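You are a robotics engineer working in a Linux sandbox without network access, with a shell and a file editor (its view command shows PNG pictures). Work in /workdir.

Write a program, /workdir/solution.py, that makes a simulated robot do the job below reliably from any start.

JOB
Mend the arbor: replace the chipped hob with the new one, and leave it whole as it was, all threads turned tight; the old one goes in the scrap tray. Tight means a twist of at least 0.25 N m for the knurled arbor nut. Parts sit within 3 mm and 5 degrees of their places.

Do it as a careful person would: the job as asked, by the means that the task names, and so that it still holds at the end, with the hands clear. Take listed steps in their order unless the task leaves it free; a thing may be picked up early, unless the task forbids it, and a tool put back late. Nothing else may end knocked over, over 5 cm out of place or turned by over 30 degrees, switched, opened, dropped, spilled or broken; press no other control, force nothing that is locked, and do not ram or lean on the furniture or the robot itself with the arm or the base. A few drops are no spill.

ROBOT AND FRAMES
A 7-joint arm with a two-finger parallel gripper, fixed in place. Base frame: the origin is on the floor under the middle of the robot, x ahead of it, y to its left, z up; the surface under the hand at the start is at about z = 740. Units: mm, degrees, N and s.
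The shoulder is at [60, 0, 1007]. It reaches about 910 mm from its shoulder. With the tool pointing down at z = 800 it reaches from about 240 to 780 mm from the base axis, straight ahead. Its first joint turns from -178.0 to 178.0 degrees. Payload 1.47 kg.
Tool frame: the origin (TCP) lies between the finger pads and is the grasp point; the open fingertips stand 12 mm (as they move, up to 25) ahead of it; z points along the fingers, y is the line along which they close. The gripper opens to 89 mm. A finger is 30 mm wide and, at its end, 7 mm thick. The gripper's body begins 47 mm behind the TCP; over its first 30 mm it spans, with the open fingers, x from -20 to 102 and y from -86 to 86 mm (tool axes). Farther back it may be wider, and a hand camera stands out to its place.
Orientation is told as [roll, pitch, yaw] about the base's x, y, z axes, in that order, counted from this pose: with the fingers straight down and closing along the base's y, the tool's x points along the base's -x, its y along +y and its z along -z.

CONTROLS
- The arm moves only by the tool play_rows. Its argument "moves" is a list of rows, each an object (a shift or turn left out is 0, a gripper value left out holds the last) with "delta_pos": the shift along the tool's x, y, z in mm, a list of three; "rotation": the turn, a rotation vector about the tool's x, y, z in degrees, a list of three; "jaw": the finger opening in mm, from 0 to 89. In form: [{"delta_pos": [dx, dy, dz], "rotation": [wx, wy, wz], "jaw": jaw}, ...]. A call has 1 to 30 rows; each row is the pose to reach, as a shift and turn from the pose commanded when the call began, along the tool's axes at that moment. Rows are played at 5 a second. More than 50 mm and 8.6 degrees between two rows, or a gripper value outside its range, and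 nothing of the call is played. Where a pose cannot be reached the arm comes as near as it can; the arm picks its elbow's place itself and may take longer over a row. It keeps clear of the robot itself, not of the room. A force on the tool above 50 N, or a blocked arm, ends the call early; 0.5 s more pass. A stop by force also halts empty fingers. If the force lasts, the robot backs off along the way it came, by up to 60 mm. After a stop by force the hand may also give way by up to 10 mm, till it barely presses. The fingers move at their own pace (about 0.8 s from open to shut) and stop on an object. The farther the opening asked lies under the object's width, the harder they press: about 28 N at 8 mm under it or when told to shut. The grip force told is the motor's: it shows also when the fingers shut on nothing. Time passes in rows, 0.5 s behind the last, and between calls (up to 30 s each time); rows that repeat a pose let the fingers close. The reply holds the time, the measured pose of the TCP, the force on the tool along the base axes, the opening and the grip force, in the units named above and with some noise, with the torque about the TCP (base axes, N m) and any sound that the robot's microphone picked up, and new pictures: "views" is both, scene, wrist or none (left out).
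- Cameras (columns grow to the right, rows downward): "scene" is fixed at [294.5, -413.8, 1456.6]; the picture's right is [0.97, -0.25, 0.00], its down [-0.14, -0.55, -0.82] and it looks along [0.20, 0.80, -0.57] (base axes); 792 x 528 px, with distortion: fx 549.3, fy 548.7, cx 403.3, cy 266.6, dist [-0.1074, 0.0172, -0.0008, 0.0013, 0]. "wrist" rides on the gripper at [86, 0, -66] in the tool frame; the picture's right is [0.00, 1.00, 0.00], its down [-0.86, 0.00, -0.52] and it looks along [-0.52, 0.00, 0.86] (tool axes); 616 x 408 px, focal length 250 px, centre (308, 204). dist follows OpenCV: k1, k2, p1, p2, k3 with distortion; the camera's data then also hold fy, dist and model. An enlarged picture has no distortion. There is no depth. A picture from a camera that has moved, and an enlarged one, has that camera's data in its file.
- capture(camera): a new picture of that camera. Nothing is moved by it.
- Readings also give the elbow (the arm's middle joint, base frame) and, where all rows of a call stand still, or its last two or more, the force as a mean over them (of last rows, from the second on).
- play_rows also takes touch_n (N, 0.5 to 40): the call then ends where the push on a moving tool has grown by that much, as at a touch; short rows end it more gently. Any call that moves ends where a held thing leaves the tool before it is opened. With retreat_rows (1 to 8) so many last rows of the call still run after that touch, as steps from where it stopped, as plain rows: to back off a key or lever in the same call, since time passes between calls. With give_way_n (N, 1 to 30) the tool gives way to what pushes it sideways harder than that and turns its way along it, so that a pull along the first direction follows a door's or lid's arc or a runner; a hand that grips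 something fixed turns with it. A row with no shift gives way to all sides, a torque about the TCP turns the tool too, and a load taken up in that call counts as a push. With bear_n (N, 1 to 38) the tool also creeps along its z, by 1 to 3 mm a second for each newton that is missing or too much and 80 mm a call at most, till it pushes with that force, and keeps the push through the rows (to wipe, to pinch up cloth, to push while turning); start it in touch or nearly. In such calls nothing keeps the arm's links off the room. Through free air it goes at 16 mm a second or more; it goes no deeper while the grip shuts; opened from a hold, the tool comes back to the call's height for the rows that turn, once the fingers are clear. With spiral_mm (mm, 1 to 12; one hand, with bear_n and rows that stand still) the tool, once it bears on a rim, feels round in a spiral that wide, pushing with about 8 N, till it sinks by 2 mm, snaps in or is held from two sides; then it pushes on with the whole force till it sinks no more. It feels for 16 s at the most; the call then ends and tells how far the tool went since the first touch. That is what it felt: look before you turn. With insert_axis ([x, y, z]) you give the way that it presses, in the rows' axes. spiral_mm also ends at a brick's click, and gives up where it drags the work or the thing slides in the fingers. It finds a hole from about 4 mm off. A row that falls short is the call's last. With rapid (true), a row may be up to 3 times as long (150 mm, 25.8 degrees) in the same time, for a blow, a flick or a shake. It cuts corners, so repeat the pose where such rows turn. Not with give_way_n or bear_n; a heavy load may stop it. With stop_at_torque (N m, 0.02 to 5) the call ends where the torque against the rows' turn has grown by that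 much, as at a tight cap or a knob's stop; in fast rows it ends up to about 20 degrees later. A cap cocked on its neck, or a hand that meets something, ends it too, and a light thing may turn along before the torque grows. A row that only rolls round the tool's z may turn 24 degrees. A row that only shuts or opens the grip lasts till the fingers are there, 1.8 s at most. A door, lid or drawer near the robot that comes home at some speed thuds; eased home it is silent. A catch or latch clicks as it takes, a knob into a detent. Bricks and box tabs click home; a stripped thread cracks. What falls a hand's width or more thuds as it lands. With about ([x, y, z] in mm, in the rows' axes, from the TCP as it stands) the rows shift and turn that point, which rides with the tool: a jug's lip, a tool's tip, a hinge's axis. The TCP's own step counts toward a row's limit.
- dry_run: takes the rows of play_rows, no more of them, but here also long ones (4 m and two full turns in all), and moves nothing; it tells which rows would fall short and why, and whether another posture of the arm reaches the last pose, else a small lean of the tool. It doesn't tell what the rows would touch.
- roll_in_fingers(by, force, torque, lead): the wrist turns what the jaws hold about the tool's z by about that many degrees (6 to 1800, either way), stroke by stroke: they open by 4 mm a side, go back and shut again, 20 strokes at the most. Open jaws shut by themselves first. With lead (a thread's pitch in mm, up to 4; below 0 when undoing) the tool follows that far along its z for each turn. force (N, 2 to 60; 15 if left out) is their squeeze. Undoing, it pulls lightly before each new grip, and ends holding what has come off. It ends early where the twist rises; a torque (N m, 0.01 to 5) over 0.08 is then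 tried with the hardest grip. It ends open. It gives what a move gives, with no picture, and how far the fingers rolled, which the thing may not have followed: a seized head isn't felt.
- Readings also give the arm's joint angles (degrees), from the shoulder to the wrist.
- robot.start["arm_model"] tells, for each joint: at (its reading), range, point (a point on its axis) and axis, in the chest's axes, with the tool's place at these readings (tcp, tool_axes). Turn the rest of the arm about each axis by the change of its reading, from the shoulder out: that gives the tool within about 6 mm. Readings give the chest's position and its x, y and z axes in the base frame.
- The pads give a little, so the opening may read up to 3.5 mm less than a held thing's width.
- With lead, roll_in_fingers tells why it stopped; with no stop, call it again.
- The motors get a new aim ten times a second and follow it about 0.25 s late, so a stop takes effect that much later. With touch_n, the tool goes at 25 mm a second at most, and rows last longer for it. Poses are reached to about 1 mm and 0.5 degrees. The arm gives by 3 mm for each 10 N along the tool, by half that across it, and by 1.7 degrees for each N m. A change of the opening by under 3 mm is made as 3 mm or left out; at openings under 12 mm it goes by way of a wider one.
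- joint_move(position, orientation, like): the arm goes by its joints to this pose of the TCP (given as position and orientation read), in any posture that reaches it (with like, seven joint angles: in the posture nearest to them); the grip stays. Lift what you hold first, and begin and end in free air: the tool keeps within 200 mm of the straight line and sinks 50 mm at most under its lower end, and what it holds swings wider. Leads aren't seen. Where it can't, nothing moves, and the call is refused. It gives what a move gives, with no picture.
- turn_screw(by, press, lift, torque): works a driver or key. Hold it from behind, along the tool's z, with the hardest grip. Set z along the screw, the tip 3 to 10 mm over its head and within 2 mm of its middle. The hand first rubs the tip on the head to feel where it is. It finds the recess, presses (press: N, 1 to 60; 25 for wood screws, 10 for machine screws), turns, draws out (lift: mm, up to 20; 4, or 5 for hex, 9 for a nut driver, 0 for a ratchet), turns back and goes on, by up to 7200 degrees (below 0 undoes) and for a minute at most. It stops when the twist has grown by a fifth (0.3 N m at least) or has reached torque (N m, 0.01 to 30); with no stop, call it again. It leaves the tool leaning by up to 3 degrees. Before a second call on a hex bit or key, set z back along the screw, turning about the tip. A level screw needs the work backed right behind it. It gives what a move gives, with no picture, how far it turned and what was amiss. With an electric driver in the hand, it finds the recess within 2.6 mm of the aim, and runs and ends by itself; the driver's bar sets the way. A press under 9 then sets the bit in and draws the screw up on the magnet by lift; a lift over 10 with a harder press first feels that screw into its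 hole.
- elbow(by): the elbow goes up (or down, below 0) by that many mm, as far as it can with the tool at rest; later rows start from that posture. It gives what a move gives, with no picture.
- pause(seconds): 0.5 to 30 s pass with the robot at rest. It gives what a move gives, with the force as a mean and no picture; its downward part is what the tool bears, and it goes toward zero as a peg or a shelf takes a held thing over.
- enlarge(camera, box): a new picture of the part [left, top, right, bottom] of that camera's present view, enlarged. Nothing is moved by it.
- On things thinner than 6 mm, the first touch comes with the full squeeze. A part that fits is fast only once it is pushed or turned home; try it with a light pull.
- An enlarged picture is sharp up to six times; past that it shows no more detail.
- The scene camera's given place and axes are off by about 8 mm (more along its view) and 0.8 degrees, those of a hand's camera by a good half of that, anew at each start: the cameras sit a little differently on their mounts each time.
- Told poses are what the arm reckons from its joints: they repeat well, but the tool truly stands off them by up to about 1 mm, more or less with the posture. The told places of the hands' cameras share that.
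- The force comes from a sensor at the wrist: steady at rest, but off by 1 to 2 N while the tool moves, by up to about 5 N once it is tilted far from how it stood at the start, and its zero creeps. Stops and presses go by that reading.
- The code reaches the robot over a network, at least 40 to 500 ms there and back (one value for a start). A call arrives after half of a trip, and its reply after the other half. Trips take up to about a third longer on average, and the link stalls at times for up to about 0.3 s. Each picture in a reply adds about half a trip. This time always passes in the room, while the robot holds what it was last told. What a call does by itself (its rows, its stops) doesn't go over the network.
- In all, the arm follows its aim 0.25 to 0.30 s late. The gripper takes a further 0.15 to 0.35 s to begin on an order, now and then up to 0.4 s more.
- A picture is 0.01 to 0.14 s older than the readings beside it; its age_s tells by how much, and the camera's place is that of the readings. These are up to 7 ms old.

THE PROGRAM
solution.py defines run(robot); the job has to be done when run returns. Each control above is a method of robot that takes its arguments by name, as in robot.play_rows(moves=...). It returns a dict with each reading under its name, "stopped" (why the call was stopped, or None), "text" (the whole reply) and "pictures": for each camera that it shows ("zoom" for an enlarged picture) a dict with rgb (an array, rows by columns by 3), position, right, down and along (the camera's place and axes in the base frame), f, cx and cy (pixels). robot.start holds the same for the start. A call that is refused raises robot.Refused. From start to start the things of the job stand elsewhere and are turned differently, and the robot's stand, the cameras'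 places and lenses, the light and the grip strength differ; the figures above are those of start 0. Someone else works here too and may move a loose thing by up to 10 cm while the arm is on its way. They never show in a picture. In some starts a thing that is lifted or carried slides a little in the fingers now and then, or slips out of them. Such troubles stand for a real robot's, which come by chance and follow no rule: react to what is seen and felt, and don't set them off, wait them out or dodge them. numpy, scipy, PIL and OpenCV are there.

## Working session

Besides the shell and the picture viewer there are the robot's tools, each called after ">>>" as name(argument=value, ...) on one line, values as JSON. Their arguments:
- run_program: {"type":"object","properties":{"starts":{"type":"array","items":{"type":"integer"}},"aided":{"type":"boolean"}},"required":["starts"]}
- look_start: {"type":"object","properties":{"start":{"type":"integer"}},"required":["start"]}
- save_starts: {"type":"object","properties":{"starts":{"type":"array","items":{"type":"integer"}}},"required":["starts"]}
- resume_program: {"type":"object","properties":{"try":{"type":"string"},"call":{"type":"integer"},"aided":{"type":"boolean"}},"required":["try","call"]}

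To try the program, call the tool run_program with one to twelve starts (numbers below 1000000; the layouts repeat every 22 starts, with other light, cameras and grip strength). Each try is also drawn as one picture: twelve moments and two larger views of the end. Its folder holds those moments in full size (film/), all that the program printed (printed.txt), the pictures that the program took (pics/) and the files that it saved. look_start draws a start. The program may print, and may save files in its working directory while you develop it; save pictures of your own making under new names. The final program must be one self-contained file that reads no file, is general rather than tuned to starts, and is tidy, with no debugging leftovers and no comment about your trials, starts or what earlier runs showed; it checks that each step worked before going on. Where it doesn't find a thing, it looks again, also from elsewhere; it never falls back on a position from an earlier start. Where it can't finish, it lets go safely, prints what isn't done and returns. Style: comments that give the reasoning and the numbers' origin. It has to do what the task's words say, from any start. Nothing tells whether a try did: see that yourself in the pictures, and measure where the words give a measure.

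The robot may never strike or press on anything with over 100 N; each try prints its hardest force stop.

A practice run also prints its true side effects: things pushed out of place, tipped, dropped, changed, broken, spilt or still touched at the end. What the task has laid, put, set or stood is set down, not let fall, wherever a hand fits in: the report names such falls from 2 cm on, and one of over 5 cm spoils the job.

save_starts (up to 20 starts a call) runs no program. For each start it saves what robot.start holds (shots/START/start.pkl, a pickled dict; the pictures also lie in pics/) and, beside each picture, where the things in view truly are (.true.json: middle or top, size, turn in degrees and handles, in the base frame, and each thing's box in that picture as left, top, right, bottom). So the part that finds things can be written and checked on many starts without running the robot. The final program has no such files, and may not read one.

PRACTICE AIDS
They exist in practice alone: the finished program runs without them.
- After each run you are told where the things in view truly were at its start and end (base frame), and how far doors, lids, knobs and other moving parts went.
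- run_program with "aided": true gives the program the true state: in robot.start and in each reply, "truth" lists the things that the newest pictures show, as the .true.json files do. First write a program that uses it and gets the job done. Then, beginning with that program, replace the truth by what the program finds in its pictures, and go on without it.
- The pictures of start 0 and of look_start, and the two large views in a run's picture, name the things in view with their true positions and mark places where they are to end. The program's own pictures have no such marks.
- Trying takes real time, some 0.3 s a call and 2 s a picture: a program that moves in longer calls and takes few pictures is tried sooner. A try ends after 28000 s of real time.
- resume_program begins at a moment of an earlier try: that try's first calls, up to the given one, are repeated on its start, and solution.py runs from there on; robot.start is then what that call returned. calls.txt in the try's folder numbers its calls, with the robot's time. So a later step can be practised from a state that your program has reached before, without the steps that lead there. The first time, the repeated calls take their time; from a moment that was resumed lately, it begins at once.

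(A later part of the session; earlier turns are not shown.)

```bash
cd /workdir; cat src/e_scout.py
```

```text
# ---------------------------------------------------------------- looking, and finding the way

# With an upright hand, straight down is at the very edge of the picture. This tilt brings
# it near the middle and keeps the fingers and their load out of the line of sight.
LOOK_TILT = 20.0

# Balls (x, y, z, radius in the tool frame) that cover fingers, palm, camera and flange.
HAND = np.array([[0, -45, 0, 18], [0, 45, 0, 18], [0, -60, -28, 24], [0, 60, -28, 24],
                 [0, -60, -62, 28], [0, 0, -70, 30], [0, 60, -62, 28], [86, 0, -66, 26], [50, 0, -95, 25],
                 [-30, 0, -102, 28], [0, 0, -120, 45], [0, 0, -170, 45], [0, 0, -230, 50]], float)

UPRIGHT = [np.eye(3)]
LEANING = [turn(heading(side) * lean) for lean in (12, 24, 34) for side in np.linspace(0, 360, lean // 2, endpoint=False)]
LYING = [yaw(side) @ turn([0, lean, 0]) for side in span(24, 6) for lean in (50, 70, 90)]      # facing x


def body(hand):
    """Centres and radii of balls that cover the hand and the forearm at its lowest."""
    end = wrist(hand)
    forearm = end + np.outer([0, 0.15, 0.3, 0.45], SHOULDER - end)
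    return np.vstack([hand @ HAND[:, :3], forearm]), np.r_[HAND[:, 3], [60] * len(forearm)]


def best_new_place(rated, known):
    """Of (rating, place) pairs, the best place that isn't one of the known; None if all are."""
    new = [entry for entry in rated if all(norm((entry[1] - place) * FLAT) > 22 for place in known)]
    return max(new, key=lambda entry: entry[0])[1] if new else None


class Scout:
    """Finds things with the hand camera, and knows where there is room."""

    def __init__(self, arm):
        self.arm = arm
        self.arbor = None                # pose of the shaft's end, x to the key
        self.key_known = False
        self.tray = None
        self.left_at = {}                # for each part, where its top was last
        self.bare = np.zeros(CELLS.shape[:2], bool)         # cells seen to be plain bench
        self.headroom = None             # distance to anything that may be taller than the tray
        self.off_leaflet = None          # distance to the leaflet
        self.spots = {}                  # for each part, its parking place
        self.surroundings = []           # wide pictures from the last close look

    def on_shaft(self, point):
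        return norm((point - self.arbor.p) * FLAT) < 25 and point[2] > OLD_HOB.seat

    def gap(self, hand):
        """Least distance of hand and forearm from the two tall things, arbor and leaflet."""
        if self.off_leaflet is None:
            return np.inf
        centres, radii = body(hand)
        beside = [np.maximum(norm((centres - self.arbor.p) * FLAT) - 30, 0), map_values(self.off_leaflet, centres)]
        over = np.maximum(centres[:, 2] - [[NUT.seat + NUT.height], [LEAFLET_TOP]], 0)
        return (np.hypot(beside, over) - radii).min()

    def awkwardness(self, hand):
        """A cost that is 0 for an upright hand, camera outward, in easy reach and with room."""
        *_, swing_x, swing_y, spin = to_polar(hand)
        centres, radii = body(hand)
        low = centres[:, 2] - radii < CLUTTER - 5
        crowding = np.maximum(radii - map_values(self.headroom, centres), 0)[low].sum()
        forbidden = overreach(hand) + max(0, abs(spin) - 150)
        if not self.on_shaft(hand.p):
            forbidden += max(0, 20 - self.gap(hand))
        return (spin / 60) ** 2 + (swing_x ** 2 + swing_y ** 2) / 15 ** 2 + crowding / 40 + 2 * forbidden

    def travel(self, goal):
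        """Go up, across and down. Only short hops that keep off tall things stay low."""
        arm = self.arm

        def raised(pose, floor):
            return pose.at(max(pose.p[2], floor))

        floor = CLUTTER + 40
        hop = arm.path(raised(arm.aim, floor), raised(goal, floor), 20)
        if norm((goal.p - arm.aim.p) * FLAT) > 150 or min(map(self.gap, hop)) < 20:
            floor = SAFE
        if arm.aim.p[2] < floor - 5:
            arm.fly(raised(arm.aim, floor))
        if floor == SAFE and abs(arm.joints[2]) > 100:
            arm.straighten()
        if goal.p[2] < floor - 5:
            arm.fly(raised(goal, floor))
        arm.fly(goal)

    def look_from(self, eye, spin=0.0, tilt=LOOK_TILT):
        """Take the camera to that point, or as far over it as tall things make necessary."""
        eye = eye + max(0, 350 - distance(eye)) * heading(bearing(eye))     # the arm can't fold tighter
        axes = hand_axes(bearing(eye) + spin, tilt)
        hand = Pose(eye - axes @ self.arm.lens.p, axes)
        while self.gap(hand) < 20:
            hand = hand.shifted(10 * UP)
        self.travel(hand)

    def overviews(self, near):
        """Wide pictures: first from over that place, then from elsewhere."""
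        for aside, nearer in ((0, 60), (0, -80), (0, 200), (-25, 0), (25, 0), (-55, 60), (55, 60)):
            direction = np.clip(bearing(near) + aside, -100, 100)
            out = np.clip(distance(near) - nearer, 380, 720)
            self.look_from(at_height(SHOULDER + out * heading(direction), TABLE + 450))
            yield self.arm.capture()

    # ------------------------------------------------------------ the first look round

    def survey(self):
        """Find the arbor, calibrate the camera on it, and map the bare bench."""
        hints = [place for camera in ("wrist", "scene")
                 for place in arbor_candidates(Picture(self.arm.robot.start["pictures"][camera]))]
        self.arm.straighten()
        pictures = [self.arm.wide]
        for picture in self.overviews(hints[0] if hints else self.arm.pose.p):
            pictures.append(picture)
            if any(self.calibrate(place) for place in arbor_candidates(picture)):
                break
        else:
            raise Failure("the arbor was not found")
        for out, tilt in ((470, LOOK_TILT), (distance(self.arbor.p), 50)):
            self.look_from(at_height(SHOULDER + out * heading(bearing(self.arbor.p)), TABLE + 450), tilt=tilt)
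            pictures.append(self.arm.capture())
        # Each picture shows things smeared away from its camera; together they show their feet.
        self.bare = np.any([colour_map(picture, "green", TABLE) for picture in pictures], 0)
        self.headroom = room_map(self.bare | np.any([colour_map(p, "red", TRAY_FLOOR) for p in pictures], 0))
        paper = colour_map(pictures[-1], "white", TABLE) & (distance(CELLS) > distance(self.arbor.p) + 70)
        self.off_leaflet = room_map(tidied(tidied(paper, 0, 12), 160, 90) == 0)     # drawings and all
        for part in (NUT, *SPACERS, OLD_HOB):
            self.left_at[part] = at_height(self.arbor.p, part.seat + part.height)
        self.spot_for(NEW_HOB)           # it needs the most room, so it chooses first

    def calibrate(self, place):
        """Find the nut's top from five sides, and from that how the camera sits on the hand.

        The told camera pose is off by several mm, while the bores leave only tenths."""
        top, spread, sightings = at_height(place, NUT.seat + NUT.height), 40, []
        for spin, tilt, aside, height in ((0, 20, 0, 150), (70, 20, 0, 125), (-70, 20, 0, 125), (0, 0, 70, 110), (0, 45, 0, 150)):
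            self.look_from(top + aside * heading(bearing(top)) + height * UP, spin, tilt)
            picture = self.arm.zoom(top, 22 + spread)
            places = top + grid(span(spread, 0.7), span(spread, 0.7), span(9, 3))
            pose, _ = best_match([picture], face_rims(NUT), UPRIGHT, places, 0.5)
            pose, share = refine([picture], lambda eye: visible_rims(NUT, eye, loose=False), pose, [3, 3, 6] + [0.01] * 3)
            if share < 0.4:
                return False
            sightings.append((picture.told, picture.camera.inverse() @ pose.p))
            top, spread = at_height(pose.p, top[2]), 16

        def misfits(x):
            """In units of 0.3 mm. Depth, which shows only in the size, counts a quarter."""
            mount, rows = Pose(x[:3], turn(x[3:6])), []
            for told, seen in sightings:
                error, sight = (told @ mount).inverse() @ at_height(x[6:], top[2]) - seen, seen / norm(seen)
                rows.append((error - 0.75 * (error @ sight) * sight) / 0.3)
            return np.concatenate(rows + [x[:3] / 5, x[3:6] / 0.4])         # the told tolerances

        fit = least_squares(misfits, np.r_[np.zeros(6), top[:2]])
        if np.abs(fit.fun).max() > 4:    # a wrong match, or the arbor was moved meanwhile
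            return False
        self.arm.mount = Pose(fit.x[:3], turn(fit.x[3:6]))
        self.arbor = Pose(at_height(fit.x[6:], SHAFT_TOP), yaw(bearing(top) + 180))
        return True

    # ------------------------------------------------------------ parking places

    def spot_for(self, part):
        """A place on bare bench near the arbor. It is kept for the part from then on."""
        if part not in self.spots:
            room, reach = room_map(self.bare), distance(CELLS)
            outward = (CELLS - SHOULDER) * FLAT / np.maximum(reach, 1)[..., None]
            arbor = (self.arbor.p - SHOULDER) * FLAT
            away = norm((CELLS - self.arbor.p) * FLAT)
            # Behind the arbor, the forearm would have to pass over it.
            passing = np.where(outward @ arbor < reach, np.abs(np.cross(outward, arbor)[..., 2]), away)
            lacks = [(75 if part.teeth else 60) - room, 185 - away, 150 - passing, reach - 600, (450 if part.teeth else 370) - reach]
            if part.teeth:               # the tilted hand lies low over the bench on the near side
                lacks.append(70 - map_values(room, CELLS - 75 * outward))
            cost = np.where(room > 42, away - np.minimum(room, 90) + 10 * np.maximum(lacks, 0).sum(0), np.inf)
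            best = np.unravel_index(cost.argmin(), cost.shape)
            if not np.isfinite(cost[best]):
                raise Failure("there is no room on the bench")
            self.spots[part] = CELLS[best] + TABLE * UP
            self.bare &= norm(CELLS - CELLS[best] + (40 * outward[best] if part.teeth else 0)) > (70 if part.teeth else 25)
        return self.spots[part]

    def clear_spot_for(self, part):
        """The part's parking place, once a look has shown that nothing was put there since."""
        for _ in range(4):
            spot = self.spot_for(part)
            self.look_from(at_height(spot - 30 * heading(bearing(spot)), SAFE + 95))
            if map_values(room_map(colour_map(self.arm.capture(), "green", TABLE)), spot) > 36:
                return spot
            del self.spots[part]
        raise Failure("there is no room on the bench")

    def find_tray(self):
        for picture in self.overviews(self.tray.pose.p if self.tray else self.arbor.p):
            for self.tray in tray_candidates(picture):
                return self.tray
        raise Failure("the scrap tray was not found")

    # ------------------------------------------------------------ the arbor and the parts

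    def arbor_guesses(self):
        yield self.arbor.p, 12
        for picture in self.overviews(self.arbor.p):
            for place in arbor_candidates(picture):
                yield at_height(place, SHAFT_TOP), 40

    def locate_arbor(self):
        """Measure the shaft's end and the key anew."""
        if self.on_shaft(self.left_at[MEDIUM_RING]):        # it hides the key but shows a keyway
            mark = notch(11.6, 14.3, 3.1, MEDIUM_RING.seat + MEDIUM_RING.height - SHAFT_TOP)
        else:
            mark = KEY
        for guess, spread in self.arbor_guesses():
            for side in (0, 90, -90, 180):                  # the key shows only from its own side
                self.look_from(guess + 30 * self.arbor.axes @ heading(side) + 145 * UP)
                picture = self.arm.zoom(guess - 20 * UP, 22 + spread)
                places = guess + grid(span(spread, 0.6), span(spread, 0.6), [0])
                pose, _ = best_match([picture], SHAFT_END, [self.arbor.axes], places, 0.4)
                pose, share = refine([picture], lambda eye: SHAFT_END, pose, [2, 2] + [0.01] * 4)
                if share < 0.5:
                    break
                self.key_known &= norm(pose.p - self.arbor.p) < 3
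                turned, score = find_notch([picture], mark, pose, 8 if self.key_known else 180)
                self.arbor_is_at(turned if score > 0.35 else pose)
                self.key_known |= score > 0.35
                if self.key_known:
                    return
                guess, spread = pose.p, 12
        raise Failure("the arbor's shaft and key were not found")

    def arbor_is_at(self, pose):
        for part, place in self.left_at.items():
            if self.on_shaft(place):
                self.left_at[part] = at_height(pose.p, place[2])
        self.arbor = Pose(at_height(pose.p, SHAFT_TOP), yaw(azimuth(pose.axes[:, 0])))

    def on_arbor(self, part):
        """Pose of the part if it is the topmost on the shaft. Its height shows from the side."""
        self.locate_arbor()
        seat = self.arbor.at(part.seat + part.height)
        places = seat.p + np.outer(np.arange(-5, SHAFT_TOP - part.seat + 1, 0.4), UP)
        bore, rim = 0, 0
        for side in (90, -90):           # opposite sides, so that an error in x or y cancels
            towards = heading(bearing(seat.p) + side)
            self.look_from(self.arbor.p + 115 * towards + 125 * UP)
            picture = self.arm.zoom(places.mean(0), 28 + 0.25 * (SHAFT_TOP - part.seat))
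            # The shaft hides the far side of the bore, and a bit of the rim.
            bore += picture.match(arc(part.bore, towards, 78), np.eye(3), places, 0.3) / 2
            rim += picture.match(arc(part.face - CHAMFER / 2, towards, 125), np.eye(3), places, 0.3) / 2
        scores = np.maximum(bore, 0) ** 0.25 * np.maximum(rim, 0) ** 0.75
        if scores.max() < 0.19:
            return None
        top = places[scores.argmax()]
        return seat if top[2] < seat.p[2] + 3 else seat.at(top[2])

    def inspect(self, part, guess, spread):
        """Pose of a part that stands with its top near the guess; None if it isn't there."""
        pictures, self.surroundings = [], []
        for side in (-40, 40):
            self.look_from(at_height(guess + side * heading(bearing(guess) + 90), max(guess[2] + 145, TABLE + 195)))
            pictures.append(self.arm.zoom(guess, part.width / 2 + spread))
            self.surroundings.append(self.arm.capture())
        fits = [fit_from_two_sides(pictures, part, UPRIGHT, guess, spread)]
        if fits[0][1] < 0.7:
            fits.append(fit_from_two_sides(pictures, part, LEANING, guess, spread))
        pose, share = max(fits, key=lambda fit: fit[1])
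        if share < 0.43:                 # wrong things reach 0.4, a hob in dull light only 0.5
            return None
        if pose.lean < 4:                # within what two close views can tell
            pose = Pose(pose.p)
        return self.identify(part, pose, pictures)

    def identify(self, part, pose, pictures):
        """The pose with its keyway and its right end up; None if it is another part.

        The bores are all alike, and the hobs' hubs are as wide as the rings."""
        pose, score = find_notch(pictures, KEYWAY, pose)
        if (score > 0.3) != part.keyed:
            return None
        # Teeth fit better than their mirror image by 0.3 or more, and rims fit both alike.
        handed = fitness(pictures, TEETH, pose, 0.8) - fitness(pictures, TEETH * [1, -1, 1], pose, 0.8)
        if (abs(handed) > 0.14) != bool(part.teeth):
            return None
        if not shows_rim(pictures, part, pose):
            return None
        if part.teeth and is_gold(self.surroundings, pose) != (part is NEW_HOB):
            return None
        return part.end_for_end(pose) if part is NEW_HOB and handed < 0 else pose

    def inspect_lying(self, part, guess):
        """Pose of a part that lies on its side near the guess; None if it isn't there.

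        The end that faces away from the robot is taken for the top."""
        middle = at_height(guess, TABLE + part.width / 2 + 5)
        sides, pictures, fits = bearing(middle) + span(135, 45), [], []
        for side in sides:
            eye = at_height(middle + 145 * heading(side), TABLE + 190)
            self.look_from(eye, side - bearing(eye), tilt=-8)
            pictures.append(self.arm.zoom(middle, part.width / 2 + 22))
        for i, side in enumerate((sides[1:] + sides[:-1]) / 2):
            pair, face = pictures[i:i + 2], middle + part.height / 2 * heading(side)
            fits.append((*fit_from_two_sides(pair, part, [yaw(side) @ axes for axes in LYING], face, 18), pair))
        pose, share, pair = max(fits, key=lambda fit: fit[1])
        # Keyway and teeth show badly at this slant, so more is asked of the rims.
        if share < 0.54 or not shows_rim(pair, part, pose):
            return None
        if part is not BUSH and is_gold(self.surroundings, pose) != (part is NEW_HOB):
            return None
        return pose if pose.axes[:, 2] @ heading(bearing(middle)) > 0 else part.end_for_end(pose)

    def likely_places(self, part, picture, near):
        """Where a wide picture may show the part's top, as (rating, place)."""
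        shaft = picture.project(np.linspace(at_height(self.arbor.p, TABLE + 70), self.arbor.p, 12))
        for place, rating in part_candidates(picture, part):
            off_shaft = norm(shaft - picture.project(place)).min() * picture.pixel_size(place)
            if part in self.left_at:
                # Things are moved by 100 at most, and a fallen part bounces less far. What was
                # not bare bench at the first look is likelier to be something else.
                rating /= 1 + (norm((place - near) * FLAT) / 130) ** 2
                rating /= 3 if map_values(self.headroom, place) < 20 else 1
            if 250 < distance(place) < 800 and off_shaft > 30 and map_values(self.off_leaflet, place) > 15:
                yield rating, at_height(place, TABLE + part.height + 6)

    def searches(self, part):
        """Look for a part in one place after the other, and yield what each look finds."""
        near = self.left_at.get(part, self.arbor.p)
        if part in self.left_at:
            yield self.on_arbor(part) if part.keyed and self.on_shaft(near) else self.inspect(part, near, 12)
        known, places = [place for other, place in self.left_at.items() if other != part], []
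        for count, picture in enumerate(self.overviews(near)):
            places += self.likely_places(part, picture, near)
            if count < 2:                # the first three pictures together cover the work
                continue
            for _ in range(2):
                rough = best_new_place(places, known)
                if rough is None:
                    break
                # Seen at a slant, a thing of unknown height may be 35 from where it seems.
                self.look_from(at_height(rough, TABLE + 320))
                closer = self.likely_places(part, self.arm.capture(), near)
                guess = best_new_place([entry for entry in closer if norm(entry[1] - rough) < 45], known)
                if guess is not None:
                    yield self.inspect(part, guess, 18)
                    yield self.inspect_lying(part, guess)
                known += [rough] if guess is None else [rough, guess]
            # It may have dropped back onto the shaft, or have been moved along with the arbor.
            if part is NUT:
                for place in arbor_candidates(picture):
                    yield self.inspect(part, at_height(place, NUT.seat + NUT.height + 3), 40)
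            elif count == 2:
                yield self.on_arbor(part)

    def find(self, part):
        """Pose of the part, on the shaft or on the bench."""
        pose = next(filter(None, self.searches(part)), None)
        if pose is None:
            raise Failure(f"the {part.name} was not found")
        if part is NUT and pose.p[2] > SHAFT_TOP:
            self.arbor_is_at(Pose(pose.p, self.arbor.axes))
        self.left_at[part] = pose.p
        return pose

    def ground_round(self, part, pose):
        """Where there is room for fingers beside a part that was just found."""
        return np.any([ground_map(picture, part, pose) for picture in self.surroundings], 0)
```

```bash
cd /workdir; cat src/f_job.py
```

```text
# ---------------------------------------------------------------- the job

NUT_START = NUT.seat + 7     # height of the nut's underside where the thread begins to bite
STROKE = 320.0               # what the last joint, with its range of 350, turns in one go
TIGHT = 0.42                 # N m aimed at, and what has to do if the pads slip sooner:
TIGHT_ENOUGH = 0.34          # still over the 0.25 asked, with the sensor's 0.05 of noise


# The hand's tilts for turning a part over. Past the first the camera comes too near the
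# bench, past the second the flange. Gravity does the rest of the quarter turn.
TIP_FROM, TIP_TO = -14.0, 58.0


def grip_on(part, direction, tilt, aside=0):
    """The hand's pose in the part's frame. A tilted pad dips with its corner, 16 off its middle."""
    axes = hand_axes(direction, tilt)
    hold = part.hold + (0 if part.teeth else 16 * abs(np.sin(np.radians(tilt))))
    return Pose((hold - part.height) * UP + aside * heading(direction) - axes @ PADS, axes)


def shaft_tilts(part):
    return [HOB_TILT] if part.teeth else range(0, 17, 4)


def fingertips(part, hand):
    """The four outer corners of the fingers, open round the part."""
    return hand @ np.array([[x, y * (part.width / 2 + 18), 22] for x in (-15, 15) for y in (-1, 1)])


def tipping(part, pose, axes, tilt):
    """How to take a fallen part with these tool axes and set it down at that tilt.

    Returns the hand's pose, and the hand's pose relative to a part that stands upright on
    the point where this one will touch down; as such it is carried. The pads come as near
    its middle as leaves the fingertips 2.5 over the ground, both before and after."""
    after, axis = hand_axes(0, tilt), axes.T @ pose.axes[:, 2]
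    shifts, corners = grid(span(14, 1), [0], span(14, 1)), np.array([[-15, 0, 19], [15, 0, 19]])
    clearance = np.min([part.depth(a @ axis) + shifts @ a[2] + min(corners @ a[2]) for a in (axes, after)], 0)
    shift = shifts[np.argmin(norm(shifts) + 9 * np.maximum(2.5 - clearance, 0))] - PADS
    return (Pose(part.middle(pose) + axes @ shift, axes),
            Pose((part.depth(after @ axis) - part.height) * UP + after @ shift, after))


class Job:
    def __init__(self, robot):
        self.arm = Arm(robot)
        self.scout = Scout(self.arm)
        self.tightened = False
        self.in_vain = []                # where the fingertips went since the last good pick
        self.steps = [(self.remove, part) for part in (NUT, *SPACERS, OLD_HOB)]
        self.steps += [(self.refit, part) for part in (NEW_HOB, *SPACERS[::-1], NUT)]

    def mend(self):
        """Each step looks where its part is and takes it a stage on, till it reports success."""
        self.scout.survey()
        while self.steps:
            step, part = self.steps[0]
            for _ in range(14):
                try:
                    if step(part):
                        break
                except Mishap as mishap:
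                    print(f"{part.name}: {mishap}; looking again")
                    self.free_hand(part)
            else:
                raise Failure(f"the {part.name} would not go where it belongs")
            del self.steps[0]
        self.arm.straighten()

    def free_hand(self, part):
        """After a mishap: let go of the part where it is safe, and get the hand up and clear."""
        arm, scout = self.arm, self.scout
        if arm.part and scout.on_shaft(arm.load.p) and arm.underside < SHAFT_TOP - 2:
            self.let_go()
        elif arm.part:
            self.park()
        else:
            if arm.opening < part.width - 5:                # it has fallen somewhere under the hand
                scout.left_at[part] = arm.pose.p if scout.on_shaft(arm.pose.p) else at_height(arm.pose.p, TABLE + part.height)
            arm.set_jaws(part.width + 20)
        arm.straighten()

    # ------------------------------------------------------------ taking and setting down

    def hindrance(self, part, hand, ground):
        """A cost for what is in the open fingers' way, and for being near grips that failed."""
        lanes = grid(span(18, 6), [-1, 1], [6, 11, 16, 21])
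        under = hand @ np.c_[lanes[:, 0], lanes[:, 1] * (part.width / 2 + lanes[:, 2]), np.full(len(lanes), 15)]
        tips = fingertips(part, hand)
        repeats = sum(np.exp(-(norm(tips[:, None] - failed) / 12) ** 2).sum() for failed in self.in_vain)
        return 80 * np.mean(~map_values(ground, under)) + 2 * max(0, TABLE + 1 - tips[:, 2].min()) + 8 * repeats

    def best_grip(self, part, poses, tilts):
        """The grip that suits all these poses of the part best, and its cost.

        On the bench it is taken in the first pose, a little off its middle if need be."""
        loose = not self.scout.on_shaft(poses[0].p)
        ground = self.scout.ground_round(part, poses[0]) if loose else None

        def rated(direction, tilt, aside):
            grip = grip_on(part, direction, tilt, aside)
            cost = sum(self.scout.awkwardness(pose @ grip) for pose in poses) + abs(aside) / 2
            return grip, cost + (self.hindrance(part, poses[0] @ grip, ground) if loose else 0)

        ways = grid(part.grip_directions, tilts, span(6, 6) if loose and not part.teeth else [0])
        return min((rated(*way) for way in ways), key=lambda rating: rating[1])

    def reach(self, part, pose, grip):
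        """Come down round the part with open fingers."""
        arm, hand = self.arm, pose @ grip
        over = hand.at(SHAFT_TOP + 38 if self.scout.on_shaft(pose.p) else CLUTTER + 25)
        arm.set_jaws(part.width + 22)
        self.scout.travel(over)
        arm.settle(over)
        if not arm.feel(hand.p[2], 3):
            raise Mishap("something is in the fingers' way")
        arm.settle(hand)

    def pick(self, part, pose, grip):
        self.in_vain.append(fingertips(part, pose @ grip))
        self.reach(part, pose, grip)
        self.arm.grasp(part, pose)
        self.in_vain.clear()
        self.arm.fly(self.arm.aim.at(CLUTTER + 45))

    def hand_for(self, pose):
        return pose @ self.arm.held.inverse()

    def easiest(self, top):
        """The held part upright with its top at that point, turned as suits the hand best."""
        return min((Pose(top, yaw(angle)) for angle in range(0, 360, 6)),
                   key=lambda pose: self.scout.awkwardness(self.hand_for(pose)))

    def set_down(self, pose):
        arm, hand = self.arm, self.hand_for(pose)
        self.scout.travel(hand.shifted(45 * UP))            # well over the tray's rim
        touched = not arm.feel(hand.p[2] - 12, 2)
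        if not touched or arm.pose.p[2] > hand.p[2] + 18:
            raise Mishap("it met no level place to stand on")
        self.let_go()

    def let_go(self):
        arm = self.arm
        self.scout.left_at[arm.part] = arm.load.p
        clear = SHAFT_TOP + 36 if self.scout.on_shaft(arm.load.p) else arm.aim.p[2] + 45
        arm.release()
        arm.follow(arm.path(arm.aim, arm.aim.at(clear), 15))

    def park(self):
        """A tilted hand needs the room that is kept for the new hob."""
        part, tilted = self.arm.part, self.arm.held.lean < 145
        self.set_down(self.easiest(self.scout.clear_spot_for(NEW_HOB if tilted else part) + part.height * UP))

    def tip(self, part, pose):
        """Turn a fallen part a quarter on: from its head onto its side, or from there upright."""
        if pose.lean > 135:
            standing = part.end_for_end(pose).axes
            ways = [(part, standing @ hand_axes(direction, TIP_FROM), TIP_TO) for direction in part.grip_directions]
        else:
            side = azimuth(pose.axes[:, 2])
            ways = [(part, hand_axes(side, tilt), min(TIP_TO, tilt + pose.lean - 12)) for tilt in (TIP_FROM, 0, 15, 30)]
            # If it has rolled against something, it is first taken away by its two faces.
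            ways += [(replace(part, width=part.height), hand_axes(side + quarter, 0), 0) for quarter in (90, -90)]
        ground = self.scout.ground_round(part, pose)

        def cost(way):
            hand, _ = tipping(way[0], pose, *way[1:])
            return self.scout.awkwardness(hand) + self.hindrance(way[0], hand, ground) + 15 * (way[2] == 0)

        part, axes, tilt = min(ways, key=cost)
        hand, grip = tipping(part, pose, axes, tilt)
        self.pick(part, hand @ grip.inverse(), grip)
        self.park()

    # ------------------------------------------------------------ along the shaft

    def over_shaft(self, part):
        return self.scout.arbor.at(SHAFT_TOP + 8 + part.height)

    def wriggle(self, sense):
        """Free a part that sticks on its way up (+1) or down (-1). True once it moves on."""
        arm = self.arm
        z, depth = arm.pose.p[2], arm.underside
        twist = np.sign(arm.torque[2] - arm.rest[1][2]) or 1
        arm.ease()
        still = np.zeros(3)
        shifts = [(size * heading(side), still) for size in (1.2, 2.4) for side in range(0, 360, int(108 / size))]
        turns = [(still, way * twist * angle * UP) for angle in range(2, 13, 2) for way in (1, -1)]
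        rocks = [(still, 0.8 * heading(side)) for side in range(0, 360, 90)]
        if sense < 0 and depth > KEY_TOP + 3:               # on the shaft's end or its shoulder
            trials, push = shifts + rocks, 4
        elif sense < 0 and depth > KEY_TOP - 4:             # on the key
            trials, push = turns + rocks, 4
        else:                                               # wedged
            trials, push = rocks + turns[:2], 7
        start, centre = arm.aim.at(z + sense * push), arm.load.p
        for shift, vector in [(still, still)] + trials:
            arm.move(start.turned(vector, centre).shifted(shift))
            if sense * (arm.pose.p[2] - z) > 2:
                return True
        arm.move(start.at(z))
        return False

    def slide(self, height, sense):
        """Take the held part along the shaft till its underside is at that height.

        The arbor isn't fixed and slides at about 10 N, so the part is coaxed, not forced."""
        arm = self.arm
        for _ in range(20):
            # Going up, the hand first takes over the part's weight, 4 N at most.
            arm.feel(arm.pose.p[2] + height - arm.underside + 3 * sense, 8 if sense > 0 else 5)
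            if sense * (height - arm.underside) < 1.3:
                return
            if not self.wriggle(sense):
                break
        if sense * (height - arm.underside) > 3:
            raise Mishap("it sticks on the shaft")

    def put_on(self, height):
        """Bring the held part over the shaft, keyway to key, and slide it down to that height."""
        arm, part = self.arm, self.arm.part
        self.scout.locate_arbor()
        pose = self.over_shaft(part)
        if not part.keyed:
            pose = self.easiest(pose.p)
        self.scout.travel(self.hand_for(pose).shifted(12 * UP))
        arm.measure_load()
        hand = self.hand_for(pose)
        if overreach(hand) > 8 or abs(to_polar(hand)[5]) > 150:
            raise Mishap("it sits badly in the fingers")
        arm.settle(hand)
        self.slide(height, -1)
        self.let_go()

    # ------------------------------------------------------------ the nut

    def regrip_nut(self, joint, z):
        """Open, wind the last joint to that angle, and grip again with the TCP at height z."""
        arm = self.arm
        arm.roll(joint - arm.joints[6], z - arm.aim.p[2], first=NUT.width + 12, last=NUT.width - 10)
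        if abs(arm.opening - NUT.width) > 4:
            raise Mishap("the fingers missed it")

    def nut_grip(self, pose):
        """The nut's pose without lean, and an upright grip on it."""
        return Pose(pose.p, yaw(bearing(pose.p))), grip_on(NUT, 0, 0)

    def unscrew(self, pose):
        arm = self.arm
        pose, grip = self.nut_grip(pose)
        self.reach(NUT, pose, grip)
        rise, free = PITCH * STROKE / 360, NUT_START + NUT.height
        for stroke in range(12):
            top = min(pose.p[2] + stroke * rise, free)
            self.regrip_nut(STROKE / 2, top + grip.p[2])
            arm.roll(-STROKE, rise)
            if top > free - 3.5:         # a light pull tells whether the thread still holds
                start, z = arm.aim, arm.pose.p[2]
                arm.move(start.shifted(4 * UP))
                if arm.pose.p[2] > z + 2.5:
                    return arm.grasp(NUT, arm.pose @ grip.inverse())
                arm.move(start)
        raise Mishap("it does not come off the thread")

    def screw_on(self, pose):
        arm = self.arm
        seated = NUT.seat + NUT.height
        pose, grip = self.nut_grip(pose)
        self.reach(NUT, pose, grip)
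        z, rise = seated + grip.p[2] + 3, PITCH * STROKE / 360
        for stroke in range(12):
            self.regrip_nut(-STROKE / 2, z)
            # The hand sinks a little faster than the thread, to make it bite. It slows down
            # near the seat, as the stop comes about a row late.
            slow = pose.p[2] - (stroke + 1) * rise < seated + 1.5
            if arm.roll(STROKE, -rise - 1.5, step=12 if slow else 24, stop_at_torque=0.15):
                break
        else:
            raise Mishap("the thread does not bite")
        self.regrip_nut(-STROKE / 2 + 100, z)
        twist = 0
        for _ in range(30):              # the pads hop over the knurl, so the peak counts
            arm.roll(3, step=1.5)
            twist = max(twist, arm.torque[2] - arm.rest[1][2])
            if twist > TIGHT:
                break
        if twist < TIGHT_ENOUGH:
            raise Mishap("it does not get tight")
        self.tightened = True
        arm.set_jaws(NUT.width + 20)
        self.scout.left_at[NUT] = at_height(pose.p, seated)
        arm.move(arm.aim.at(SHAFT_TOP + 36))

    # ------------------------------------------------------------ the steps

    def remove(self, part):
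        """Take the part a stage on towards its parking place or the tray. True once it is there."""
        arm, scout = self.arm, self.scout
        pose = scout.find(part)
        if scout.on_shaft(pose.p):
            self.take_off(part, pose)
        elif part is OLD_HOB and scout.find_tray().holds(part.middle(pose), margin=18):
            return True
        elif pose.lean > 45:
            self.tip(part, pose)
            return False
        else:
            self.pick(part, pose, self.best_grip(part, [pose], span(32, 8))[0])
        arm.measure_load()
        if part is not OLD_HOB:
            self.park()
            return True
        self.set_down(self.easiest(at_height(scout.find_tray().pose.p, TRAY_FLOOR + part.height)))
        return scout.find_tray().holds(scout.left_at[part], margin=18)      # unless it was moved meanwhile

    def take_off(self, part, pose):
        if part is NUT:
            self.unscrew(pose)
        else:
            self.reach(part, pose, self.best_grip(part, [self.over_shaft(part)], shaft_tilts(part))[0])
            self.arm.grasp(part, pose)
            self.arm.ease()
        self.slide(SHAFT_TOP + 5, +1)

    def refit(self, part):
        """Take the part a stage on towards its seat. True once it is seen to sit there."""
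        pose = self.scout.find(part)
        if pose.lean > 45:
            self.tip(part, pose)
        elif not self.scout.on_shaft(pose.p):
            self.fetch(part, pose)
        elif pose.p[2] < part.seat + part.height + (1 if part.keyed else 2.8) and (part.keyed or self.tightened):
            return True
        elif part is NUT:
            self.screw_on(pose)
        else:                            # hung up, and there's no telling how its keyway stands
            self.take_off(part, pose)
            self.park()
        return False

    def fetch(self, part, pose):
        """Bring a part from the bench onto the shaft, or first to where it can be taken for that."""
        scout, goal = self.scout, self.over_shaft(part)
        if part is NUT:
            goal = Pose(goal.p, yaw(bearing(goal.p) - bearing(pose.p)) @ pose.axes)
        grip, cost = self.best_grip(part, [pose, goal], shaft_tilts(part))
        parked = norm((pose.p - scout.spot_for(part)) * FLAT) < 20 and pose.lean < 2
        if part.teeth:
            ready = parked and max(abs(to_polar(place @ grip)[5]) for place in (pose, goal)) < 35
        else:
            ready = parked or cost < 15
        if ready:
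            self.pick(part, pose, grip)
            self.put_on(NUT_START if part is NUT else part.seat)
        else:
            self.stage(part, pose)

    def stage(self, part, pose):
        """Take a part as it best can be, and stand it on its spot, turned as the shaft needs it."""
        scout = self.scout
        wanted, _ = self.best_grip(part, [self.over_shaft(part)], shaft_tilts(part))

        def staged(spot):
            return Pose(spot + part.height * UP, yaw(bearing(spot) - azimuth(wanted.axes[:, 0])))

        self.pick(part, pose, self.best_grip(part, [pose, staged(scout.spot_for(part))], span(32, 8))[0])
        self.arm.measure_load()
        self.set_down(staged(scout.clear_spot_for(part)))


def run(robot):
    job = Job(robot)
    try:
        job.mend()
        print("The arbor is whole again with the new hob, and the old one is in the scrap tray.")
    except (Failure, robot.Refused) as trouble:
        print(f"Stopped: {trouble}.")
        print("Not done:", ", ".join(f"{step.__name__} the {part.name}" for step, part in job.steps) or "clear the hand")
        try:
            job.free_hand(job.steps[0][1] if job.steps else NUT)
        except (Failure, robot.Refused) as trouble:
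            print(f"The hand could not be cleared: {trouble}.")
```

```bash
cd /workdir; ls runs/016_start12 runs/016_start12/pics | head -30; du -sh runs/016_*; df -h /workdir | tail -1; cat dev/scen1.py; cat dev/shim.py; cat dev/rp.py; cat dev/sm.sh
```

```text
runs/016_start12:
calls.txt
film
film.png
log.txt
pics
printed.txt
solution.py

runs/016_start12/pics:
000_scene.json
000_scene.png
000_wrist.json
000_wrist.png
004_wrist.json
004_wrist.png
007_zoom.json
007_zoom.png
011_zoom.json
011_zoom.png
015_zoom.json
015_zoom.png
017_zoom.json
017_zoom.png
020_zoom.json
020_zoom.png
022_wrist.json
022_wrist.png
024_wrist.json
024_wrist.png
46M	runs/016_start12
92M	runs/016_start16
56M	runs/016_start18
56M	runs/016_start19
90M	runs/016_start20
130M	runs/016_start21
29M	runs/016_start24
45M	runs/016_start25
/dev/vda        252G  2.3G   79G   3% /

# ======== dev scenario: lay parts down, look at them, stand them on their heads, look again
import itertools as _it
_ov = Scout.overviews
Scout.overviews = lambda s, near: _it.islice(_ov(s, near), 3)
_oa = Scout.on_arbor
Scout.on_arbor = lambda s, part: _oa(s, part) if part in s.left_at and s.on_shaft(s.left_at[part]) else None
def _mend(self):
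    arm, scout = self.arm, self.scout
    scout.survey()
    rng = np.random.default_rng(int(abs(scout.arbor.p[0])))
    for part in (NUT, MEDIUM_RING, BUSH, LONG_RING, NEW_HOB):
        try:
            if part is not NEW_HOB:
                while not self.remove(part): pass
            if part in (BUSH, LONG_RING) and rng.random() < 0.5: continue
            pose = scout.find(part)
            if pose.lean > 5:
                self.stage(part, pose); pose = scout.find(part)
            L("== lay down", part.name)
            self.tip(part, part.end_for_end(pose))
            pose = scout.find(part)
            flat = replace(part, width=part.height)
            hand, grip = tipping(flat, pose, hand_axes(azimuth(pose.axes[:, 2]) + 90, 0), 0)
            self.pick(flat, hand @ grip.inverse(), grip)
            spot = scout.clear_spot_for(NEW_HOB); spin = rng.uniform(-50, 140)
            self.set_down(Pose(spot + part.height * UP, yaw(bearing(spot) + spin)))
            L("* turned to", azimuth(arm.aim.axes[:, 0]) - 90, "spin", spin)
            for _ in range(4):
                pose = scout.find(part)
                if pose.lean < 45: break
                self.tip(part, pose)
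            L("== standing", part.name, _st["truth"][_N[part.name]])
            if part is not NEW_HOB:
                self.pick(part, pose, self.best_grip(part, [pose], [0])[0]); self.park()
        except Failure as m:
            print("failure", part.name, m); self.free_hand(part)
    self.steps = []
    raise Failure("scenario over")
Job.mend = _mend


# ======== development only: logging
import time as _t, traceback as _tb
np.set_printoptions(precision=1, suppress=True, linewidth=220)
_log = open("log.txt", "w"); _st = {"n": 0, "truth": {}, "pic": 0}
def L(*a): print(*a, file=_log, flush=True)
_N = {"nut": "knurled arbor nut", "medium ring": "medium spacing ring", "bush": "running bush", "long ring": "long spacing ring", "chipped hob": "chipped hob", "new hob": "hob"}
class _R:
    def __init__(s, r): s._r = r; s.start = r.start; s.Refused = r.Refused; s._see(r.start)
    def _see(s, rep):
        for t in rep.get("truth") or []:
            if "centre" in t:
                old = _st["truth"].get(t["name"]); _st["truth"][t["name"]] = t
                if old and t["name"] in ("milling arbor", "scrap tray") and (norm(np.subtract(old["centre"], t["centre"])) > 1.5 or abs(wrap(old["yaw"] - t["yaw"])) > 1.5): L("!! MOVED", t["name"], old["centre"], old["yaw"], t["centre"], t["yaw"])
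    def __getattr__(s, name):
        def call(**kw):
            rep = getattr(s._r, name)(**kw); _st["n"] += 1; s._see(rep)
            if name in ("play_rows", "joint_move", "elbow"):
                o = " ".join(f"{k[:5]}={v}" for k, v in kw.items() if k in ("touch_n", "stop_at_torque"))
                import sys
                f = sys._getframe(1); names = []
                while f and len(names) < 3:
                    if f.f_code.co_name not in ("play", "follow", "w", "<listcomp>", "<genexpr>"): names.append(f.f_code.co_name)
                    f = f.f_back
                stop = (rep["stopped"] or "").replace("the force on the tool changed by as much as was asked", "touch").split("; the commanded")[0].replace("stopped in row", "@")
                L(f"  .{_st['n']} {name if name != 'play_rows' else ''}{'<'.join(names)} {o} p{np.array(rep['position'])} F{np.array(rep.get('mean force', rep['force']))} T{rep['wrist_torque']} {rep['opening']} j{[int(j) for j in rep['joint angles']]} t{rep['time']:.0f} {stop}")
                if "heard" in rep: L("!! heard", rep["heard"])
            else:
                _st["pic"] += 1; L(f"  .{_st['n']} {name} pic{_st['pic']}")
            return rep
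        return call
def _cmp(part, pose):
    t = _st["truth"].get(_N[part.name])
    if pose is None or t is None: return f"truth {t and (t['centre'], t['yaw'], t['tilt'])}"
    return f"p{pose.p} lean {pose.lean:.1f} err{pose @ [0, 0, -part.height / 2] - t['centre']} yaw{wrap(azimuth(pose.axes[:, 0]) - t['yaw']):.1f} tilt {t['tilt']}"
def _wrap(owner, name, after=None, before=None):
    f = getattr(owner, name) if owner else globals()[name]
    def w(*a, **k):
        if before: before(*a, **k)
        r = f(*a, **k)
        if after: after(r, *a, **k)
        return r
    w.__name__ = name
    setattr(owner, name, w) if owner else globals().__setitem__(name, w)
for _n in ("fit_from_two_sides", "refine", "find_notch"):
    _wrap(None, _n, lambda r, *a, n=_n, **k: L(f"    {n} {r[0].p} lean{r[0].lean:.1f} yaw{azimuth(r[0].axes[:, 0]):.1f} {r[1]:.2f}"))
_wrap(Scout, "calibrate", lambda r, s, p: L("* calibrate", r, s.arm.mount.p, turn_vector(s.arm.mount.axes), s.arbor and s.arbor.p, _st["truth"].get("milling arbor", {}).get("centre")))
_wrap(Scout, "inspect", lambda r, s, part, g, sp: L("* inspect", part.name, g, _cmp(part, r)))
_wrap(Scout, "inspect_lying", lambda r, s, part, g: L("* lying", part.name, g, _cmp(part, r), r and r.axes[:, 2] * 100))
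_wrap(Job, "tip", None, lambda s, part, pose: L("!! tip", part.name, round(pose.lean)))
for _n in ("fitness", "is_gold"):
    _wrap(None, _n, lambda r, *a, n=_n: L(f"    {n} {r:.2f}"))
_wrap(Scout, "on_arbor", lambda r, s, part: L("* on_arbor", part.name, _cmp(part, r)))
_wrap(Scout, "locate_arbor", lambda r, s: L("* arbor", s.arbor.p, round(azimuth(s.arbor.axes[:, 0]), 1), [(t["centre"], wrap(t["yaw"] - 90)) for n, t in _st["truth"].items() if n == "milling arbor"]))
_wrap(Scout, "find_tray", lambda r, s: L("* tray", r.pose.p, r.sides, _st["truth"].get("scrap tray", {}).get("centre")))
_wrap(Scout, "clear_spot_for", lambda r, s, part: L("* spot", part.name, r))
_wrap(Arm, "measure_load", lambda r, s: L("* load", s.part.name, "shift", s.held.p - _st["held"].p, "turn", turn_vector(s.held.axes @ _st["held"].axes.T), _cmp(s.part, s.load)), lambda s: _st.__setitem__("held", s.held))
_wrap(Job, "wriggle", lambda r, s, sense: L("* wriggle done", r, round(s.arm.underside, 1)), lambda s, sense: L("* wriggle", s.arm.part.name, sense, round(s.arm.underside, 1)))
_wrap(Job, "slide", lambda r, s, h, sense: L("* slid", s.arm.part.name, h, round(s.arm.underside, 1)))
_wrap(Job, "best_grip", lambda r, s, part, poses, tilts: L("* grip", part.name, [to_polar(p @ r[0]) for p in poses], round(r[1], 1)))
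for _n in ("remove", "refit", "free_hand"):
    _wrap(Job, _n, None, lambda s, part, n=_n: L("==", n, part.name, "call", _st["n"]))
_run = run
_print = print
def print(*a, **k):
    _print(*a, **k)
    if "file" not in k: _print("!!", *a, file=_log, flush=True)
def run(robot):
    t0 = _t.process_time()
    try: _run(_R(robot))
    except Exception:
        L(_tb.format_exc()); print(_tb.format_exc()[-600:])
    L("== end calls", _st["n"], "pics", _st["pic"], "cpu", round(_t.process_time() - t0))
"""helpers: pictures of a run by their number in log.txt"""
import glob, json, re, sys, numpy as np
from PIL import Image
def files(run):
    return [f for f in sorted(glob.glob(f'/workdir/runs/{run}/pics/*.png')) if not f.split('/')[-1].startswith('000')]
def path(run, n): return files(run)[n-1]
def data(run, n):
    f = path(run, n); d = json.load(open(f[:-4] + '.json'))
    d['rgb'] = np.array(Image.open(f).convert('RGB')); return d
def mount(S, run):
    l = [l for l in open(f'/workdir/runs/{run}/log.txt') if l.startswith('* calibrate True')][0]
    v = re.findall(r'\[([^\]]*)\]', l)
    a = [np.array([float(x) for x in s.replace(',', ' ').split()]) for s in v[:2]]
    return S.Pose(a[0], S.turn(a[1]))
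def pic(S, run, n): return S.Picture(data(run, n), mount(S, run))
def load():
    import types
    S = types.ModuleType('S'); sys.modules['S'] = S
    src = ''.join(open(f).read() for f in sorted(glob.glob('/workdir/src/[a-z]_*.py')))
    exec(compile(src, 'S', 'exec'), S.__dict__); return S
if __name__ == '__main__':
    print(' '.join(path(a.split(':')[0], int(a.split(':')[1])) for a in sys.argv[1:]))
#!/bin/bash
# summary of a run's log: only the noteworthy lines
for d in "$@"; do echo "### $d"; grep -h '^!!\|^== end\|^\* wriggle\|Traceback\|Error' $d/log.txt | cut -c1-160 | head -n 30; done
```

```bash
cd /workdir; mkdir -p keep; for d in runs/016_*; do cp -r $d keep/; done; ls keep; grep -B12 -A3 "slipped" runs/016_start12/log.txt | cut -c1-190 | grep -v "^    " | head -90
```

```text
016_start12
016_start16
016_start18
016_start19
016_start20
016_start21
016_start24
016_start25
* grip medium ring [array([ 26.3, 537. , 970.5,   0. ,  -0. ,   2.8])] 0.0
  .188 set_jaws<reach<take_off  p[535.8 120.5 970.4] F[ 0.4 -0.3 -0.3] T[0.08, 0.07, 0.02] 58.3 j[21, -8, -6, 132, -1, 36, 1] t286 
  .189 fly<travel<reach  p[535.7 120.3 992. ] F[ 0.2 -0.3  0. ] T[0.04, 0.06, 0.01] 58.3 j[20, -10, -6, 130, -2, 40, 1] t287 
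  .190 fly<travel<reach  p[541.6 238.7 991.7] F[ 0.3  0.1 -0.3] T[0.0, 0.05, 0.01] 58.3 j[26, 12, 0, 98, 0, 69, -2] t288 
  .191 fly<travel<reach  p[541.2 237.3 974.5] F[ 0.2 -0.1 -0.4] T[0.03, 0.03, 0.0] 58.3 j[26, 12, 0, 100, 0, 67, -2] t289 
  .192 move<settle<reach  p[541.5 238.2 974.2] F[ 0.3 -0.3  0.1] T[0.05, 0.05, 0.0] 58.3 j[26, 12, 0, 99, 0, 67, -3] t290 
  .193 feel<reach<take_off touch=3 p[541.7 237.5 935.7] F[-0.2 -0.6 -0.1] T[0.1, -0.04, 0.0] 58.3 j[26, 14, 0, 104, 0, 61, -3] t293 
  .194 move<settle<reach  p[541.8 237.6 936. ] F[-0.2 -0.5  0. ] T[0.09, -0.02, 0.0] 58.3 j[26, 14, 0, 104, 0, 61, -3] t294 
  .195 move<settle<reach  p[540.9 238.2 937.1] F[ 0.1 -0.4  0.3] T[0.06, 0.01, 0.0] 58.3 j[26, 14, 0, 104, 0, 61, -3] t295 
  .196 set_jaws<close_on<grasp  p[541.  238.1 937. ] F[-0.1 -0.5  0.2] T[0.09, -0.04, 0.0] 35.5 j[26, 14, 0, 104, 0, 61, -3] t296 
  .197 move<ease<take_off  p[541.  238.1 937. ] F[ 0.1 -0.7  0.3] T[0.08, 0.01, -0.01] 35.5 j[26, 14, 0, 104, 0, 61, -3] t297 
  .198 feel<slide<take_off touch=8 p[541.6 238.2 959.1] F[ 0.1 -0.1 -0.3] T[0.02, 0.01, 0.0] 26.4 j[26, 13, 0, 101, 0, 65, -3] t299 @ 5: the held thing left the tool
!! failure medium ring it slipped out of the fingers
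== free_hand medium ring call 198
  .199 set_jaws<free_hand<_mend  p[541.5 238.1 959.1] F[ 0.   0.1 -0.2] T[-0.03, 0.01, 0.0] 56.4 j[26, 13, 0, 101, 0, 65, -3] t300 
  .200 straighten<free_hand<_mend  p[ 541.3  237.7 1078.6] F[-0.3 -0.3 -0.6] T[0.04, -0.04, 0.0] 56.4 j[25, 12, 0, 83, 0, 84, -3] t302 
--
* load bush shift [  1.    0.1 -15.6] turn [-0.   0.   0.7] p[541.6 238.8 989.1] lean 0.1 err[ 0.6 -0.2 16.1] yaw0.9 tilt 0
  .222 fly<travel<look_from  p[541.9 238.  991.9] F[-0.2 -0.1 -4.1] T[0.02, -0.04, 0.0] 47.1 j[23, 12, 2, 97, 0, 69, 4] t329 
  .223 fly<travel<look_from  p[364.   25.2 995.8] F[ 0.1  0.  -3.5] T[0.01, 0.08, 0.0] 47.1 j[11, -52, -5, 159, -7, 53, 6] t332 
!! heard thud
  .224 capture pic62
* spot bush [452.  32. 740.]
  .225 elbowfly<travel<set_down  p[364.2  25.2 995.8] F[ 0.1 -0.1 -3.2] T[0.02, 0.09, 0.01] 47.1 j[11, -52, -5, 159, -7, 53, 6] t333 
!! heard thud
  .226 fly<travel<set_down  p[451.   32.5 845.5] F[-0.3 -0.6 -3.6] T[0.09, -0.03, 0.0] 47.1 j[9, -3, -5, 143, 0, 40, 22] t335 
  .227 fly<travel<set_down  p[451.5  33.1 799.3] F[ 0.  -0.5  0.1] T[0.08, 0.0, 0.01] 38.4 j[9, 3, -5, 144, 0, 31, 21] t336 @ 3: the held thing left the tool
!! failure bush it slipped out of the fingers
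== free_hand bush call 227
  .228 set_jaws<free_hand<_mend  p[451.1  33.  799.2] F[ 0.3 -0.3  0. ] T[0.08, 0.05, 0.0] 68.4 j[9, 3, -5, 144, 0, 31, 21] t338 
  .229 straighten<free_hand<_mend  p[ 451.5   32.9 1079.5] F[ 0.4  0.  -0.4] T[0.01, 0.06, 0.0] 68.4 j[9, -16, -3, 115, -1, 80, 23] t340 
--
  .331 move<settle<reach  p[ 461.6 -179.6  830.3] F[ 0.2 -0.4  0. ] T[0.06, 0.04, 0.0] 44.1 j[-47, 7, 23, 133, -4, 39, -86] t478 
  .332 feel<reach<pick touch=3 p[ 462.1 -180.3  766.7] F[ 0.  -0.1  0. ] T[0.02, 0.01, 0.01] 44.1 j[-44, 16, 19, 135, -11, 29, -81] t481 
  .333 move<settle<reach  p[ 462.1 -180.5  766.9] F[-0.  -0.1  0.1] T[0.02, 0.03, 0.01] 44.1 j[-44, 16, 19, 135, -11, 29, -81] t482 
  .334 set_jaws<close_on<grasp  p[ 462.1 -180.5  766.9] F[ 0.  -0.1  0.1] T[0.01, 0.0, 0.01] 22.0 j[-44, 16, 19, 135, -11, 29, -81] t484 
  .335 elbowfly<pick<_mend  p[ 462.1 -180.5  766.9] F[ 0.3 -0.1  0. ] T[0.0, 0.02, 0.01] 22.0 j[-44, 16, 19, 135, -11, 29, -81] t485 
  .336 fly<pick<_mend  p[ 461.7 -179.6  850.3] F[-0.1 -0.4 -0.7] T[0.06, -0.01, 0.0] 22.0 j[-46, 4, 22, 133, -2, 42, -88] t486 
  .337 fly<travel<look_from  p[ 401.4 -122.2  995.8] F[ 0.3 -0.4 -1.1] T[0.07, 0.09, 0.01] 22.0 j[-48, -41, 25, 150, 24, 49, -19] t489 
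  .338 capture pic93
* spot new hob [ 484. -152.  740.]
  .339 elbowfly<travel<set_down  p[ 401.6 -122.2  995.9] F[ 0.1 -0.6 -0.8] T[0.11, 0.06, 0.03] 22.0 j[-43, -40, 21, 151, 20, 48, -16] t490 
  .340 fly<travel<set_down  p[ 462.  -143.8  886.8] F[ 0.2 -0.3  0.2] T[0.04, 0.03, 0.01] 12.0 j[-47, -6, 28, 138, 3, 41, -19] t492 @ 4: the held thing left the tool
!! heard thud
!! failure long ring it slipped out of the fingers
== free_hand long ring call 340
  .341 set_jaws<free_hand<_mend  p[ 461.6 -143.8  886.9] F[ 0.1 -0.3  0.1] T[0.05, 0.0, 0.0] 56.4 j[-47, -6, 28, 138, 4, 41, -19] t493 
  .342 straighten<free_hand<_mend  p[ 461.6 -144.1 1080.4] F[ 0.1 -0.5  0. ] T[0.09, 0.03, 0.01] 56.4 j[-45, -16, 22, 114, 6, 74, -22] t495 
```

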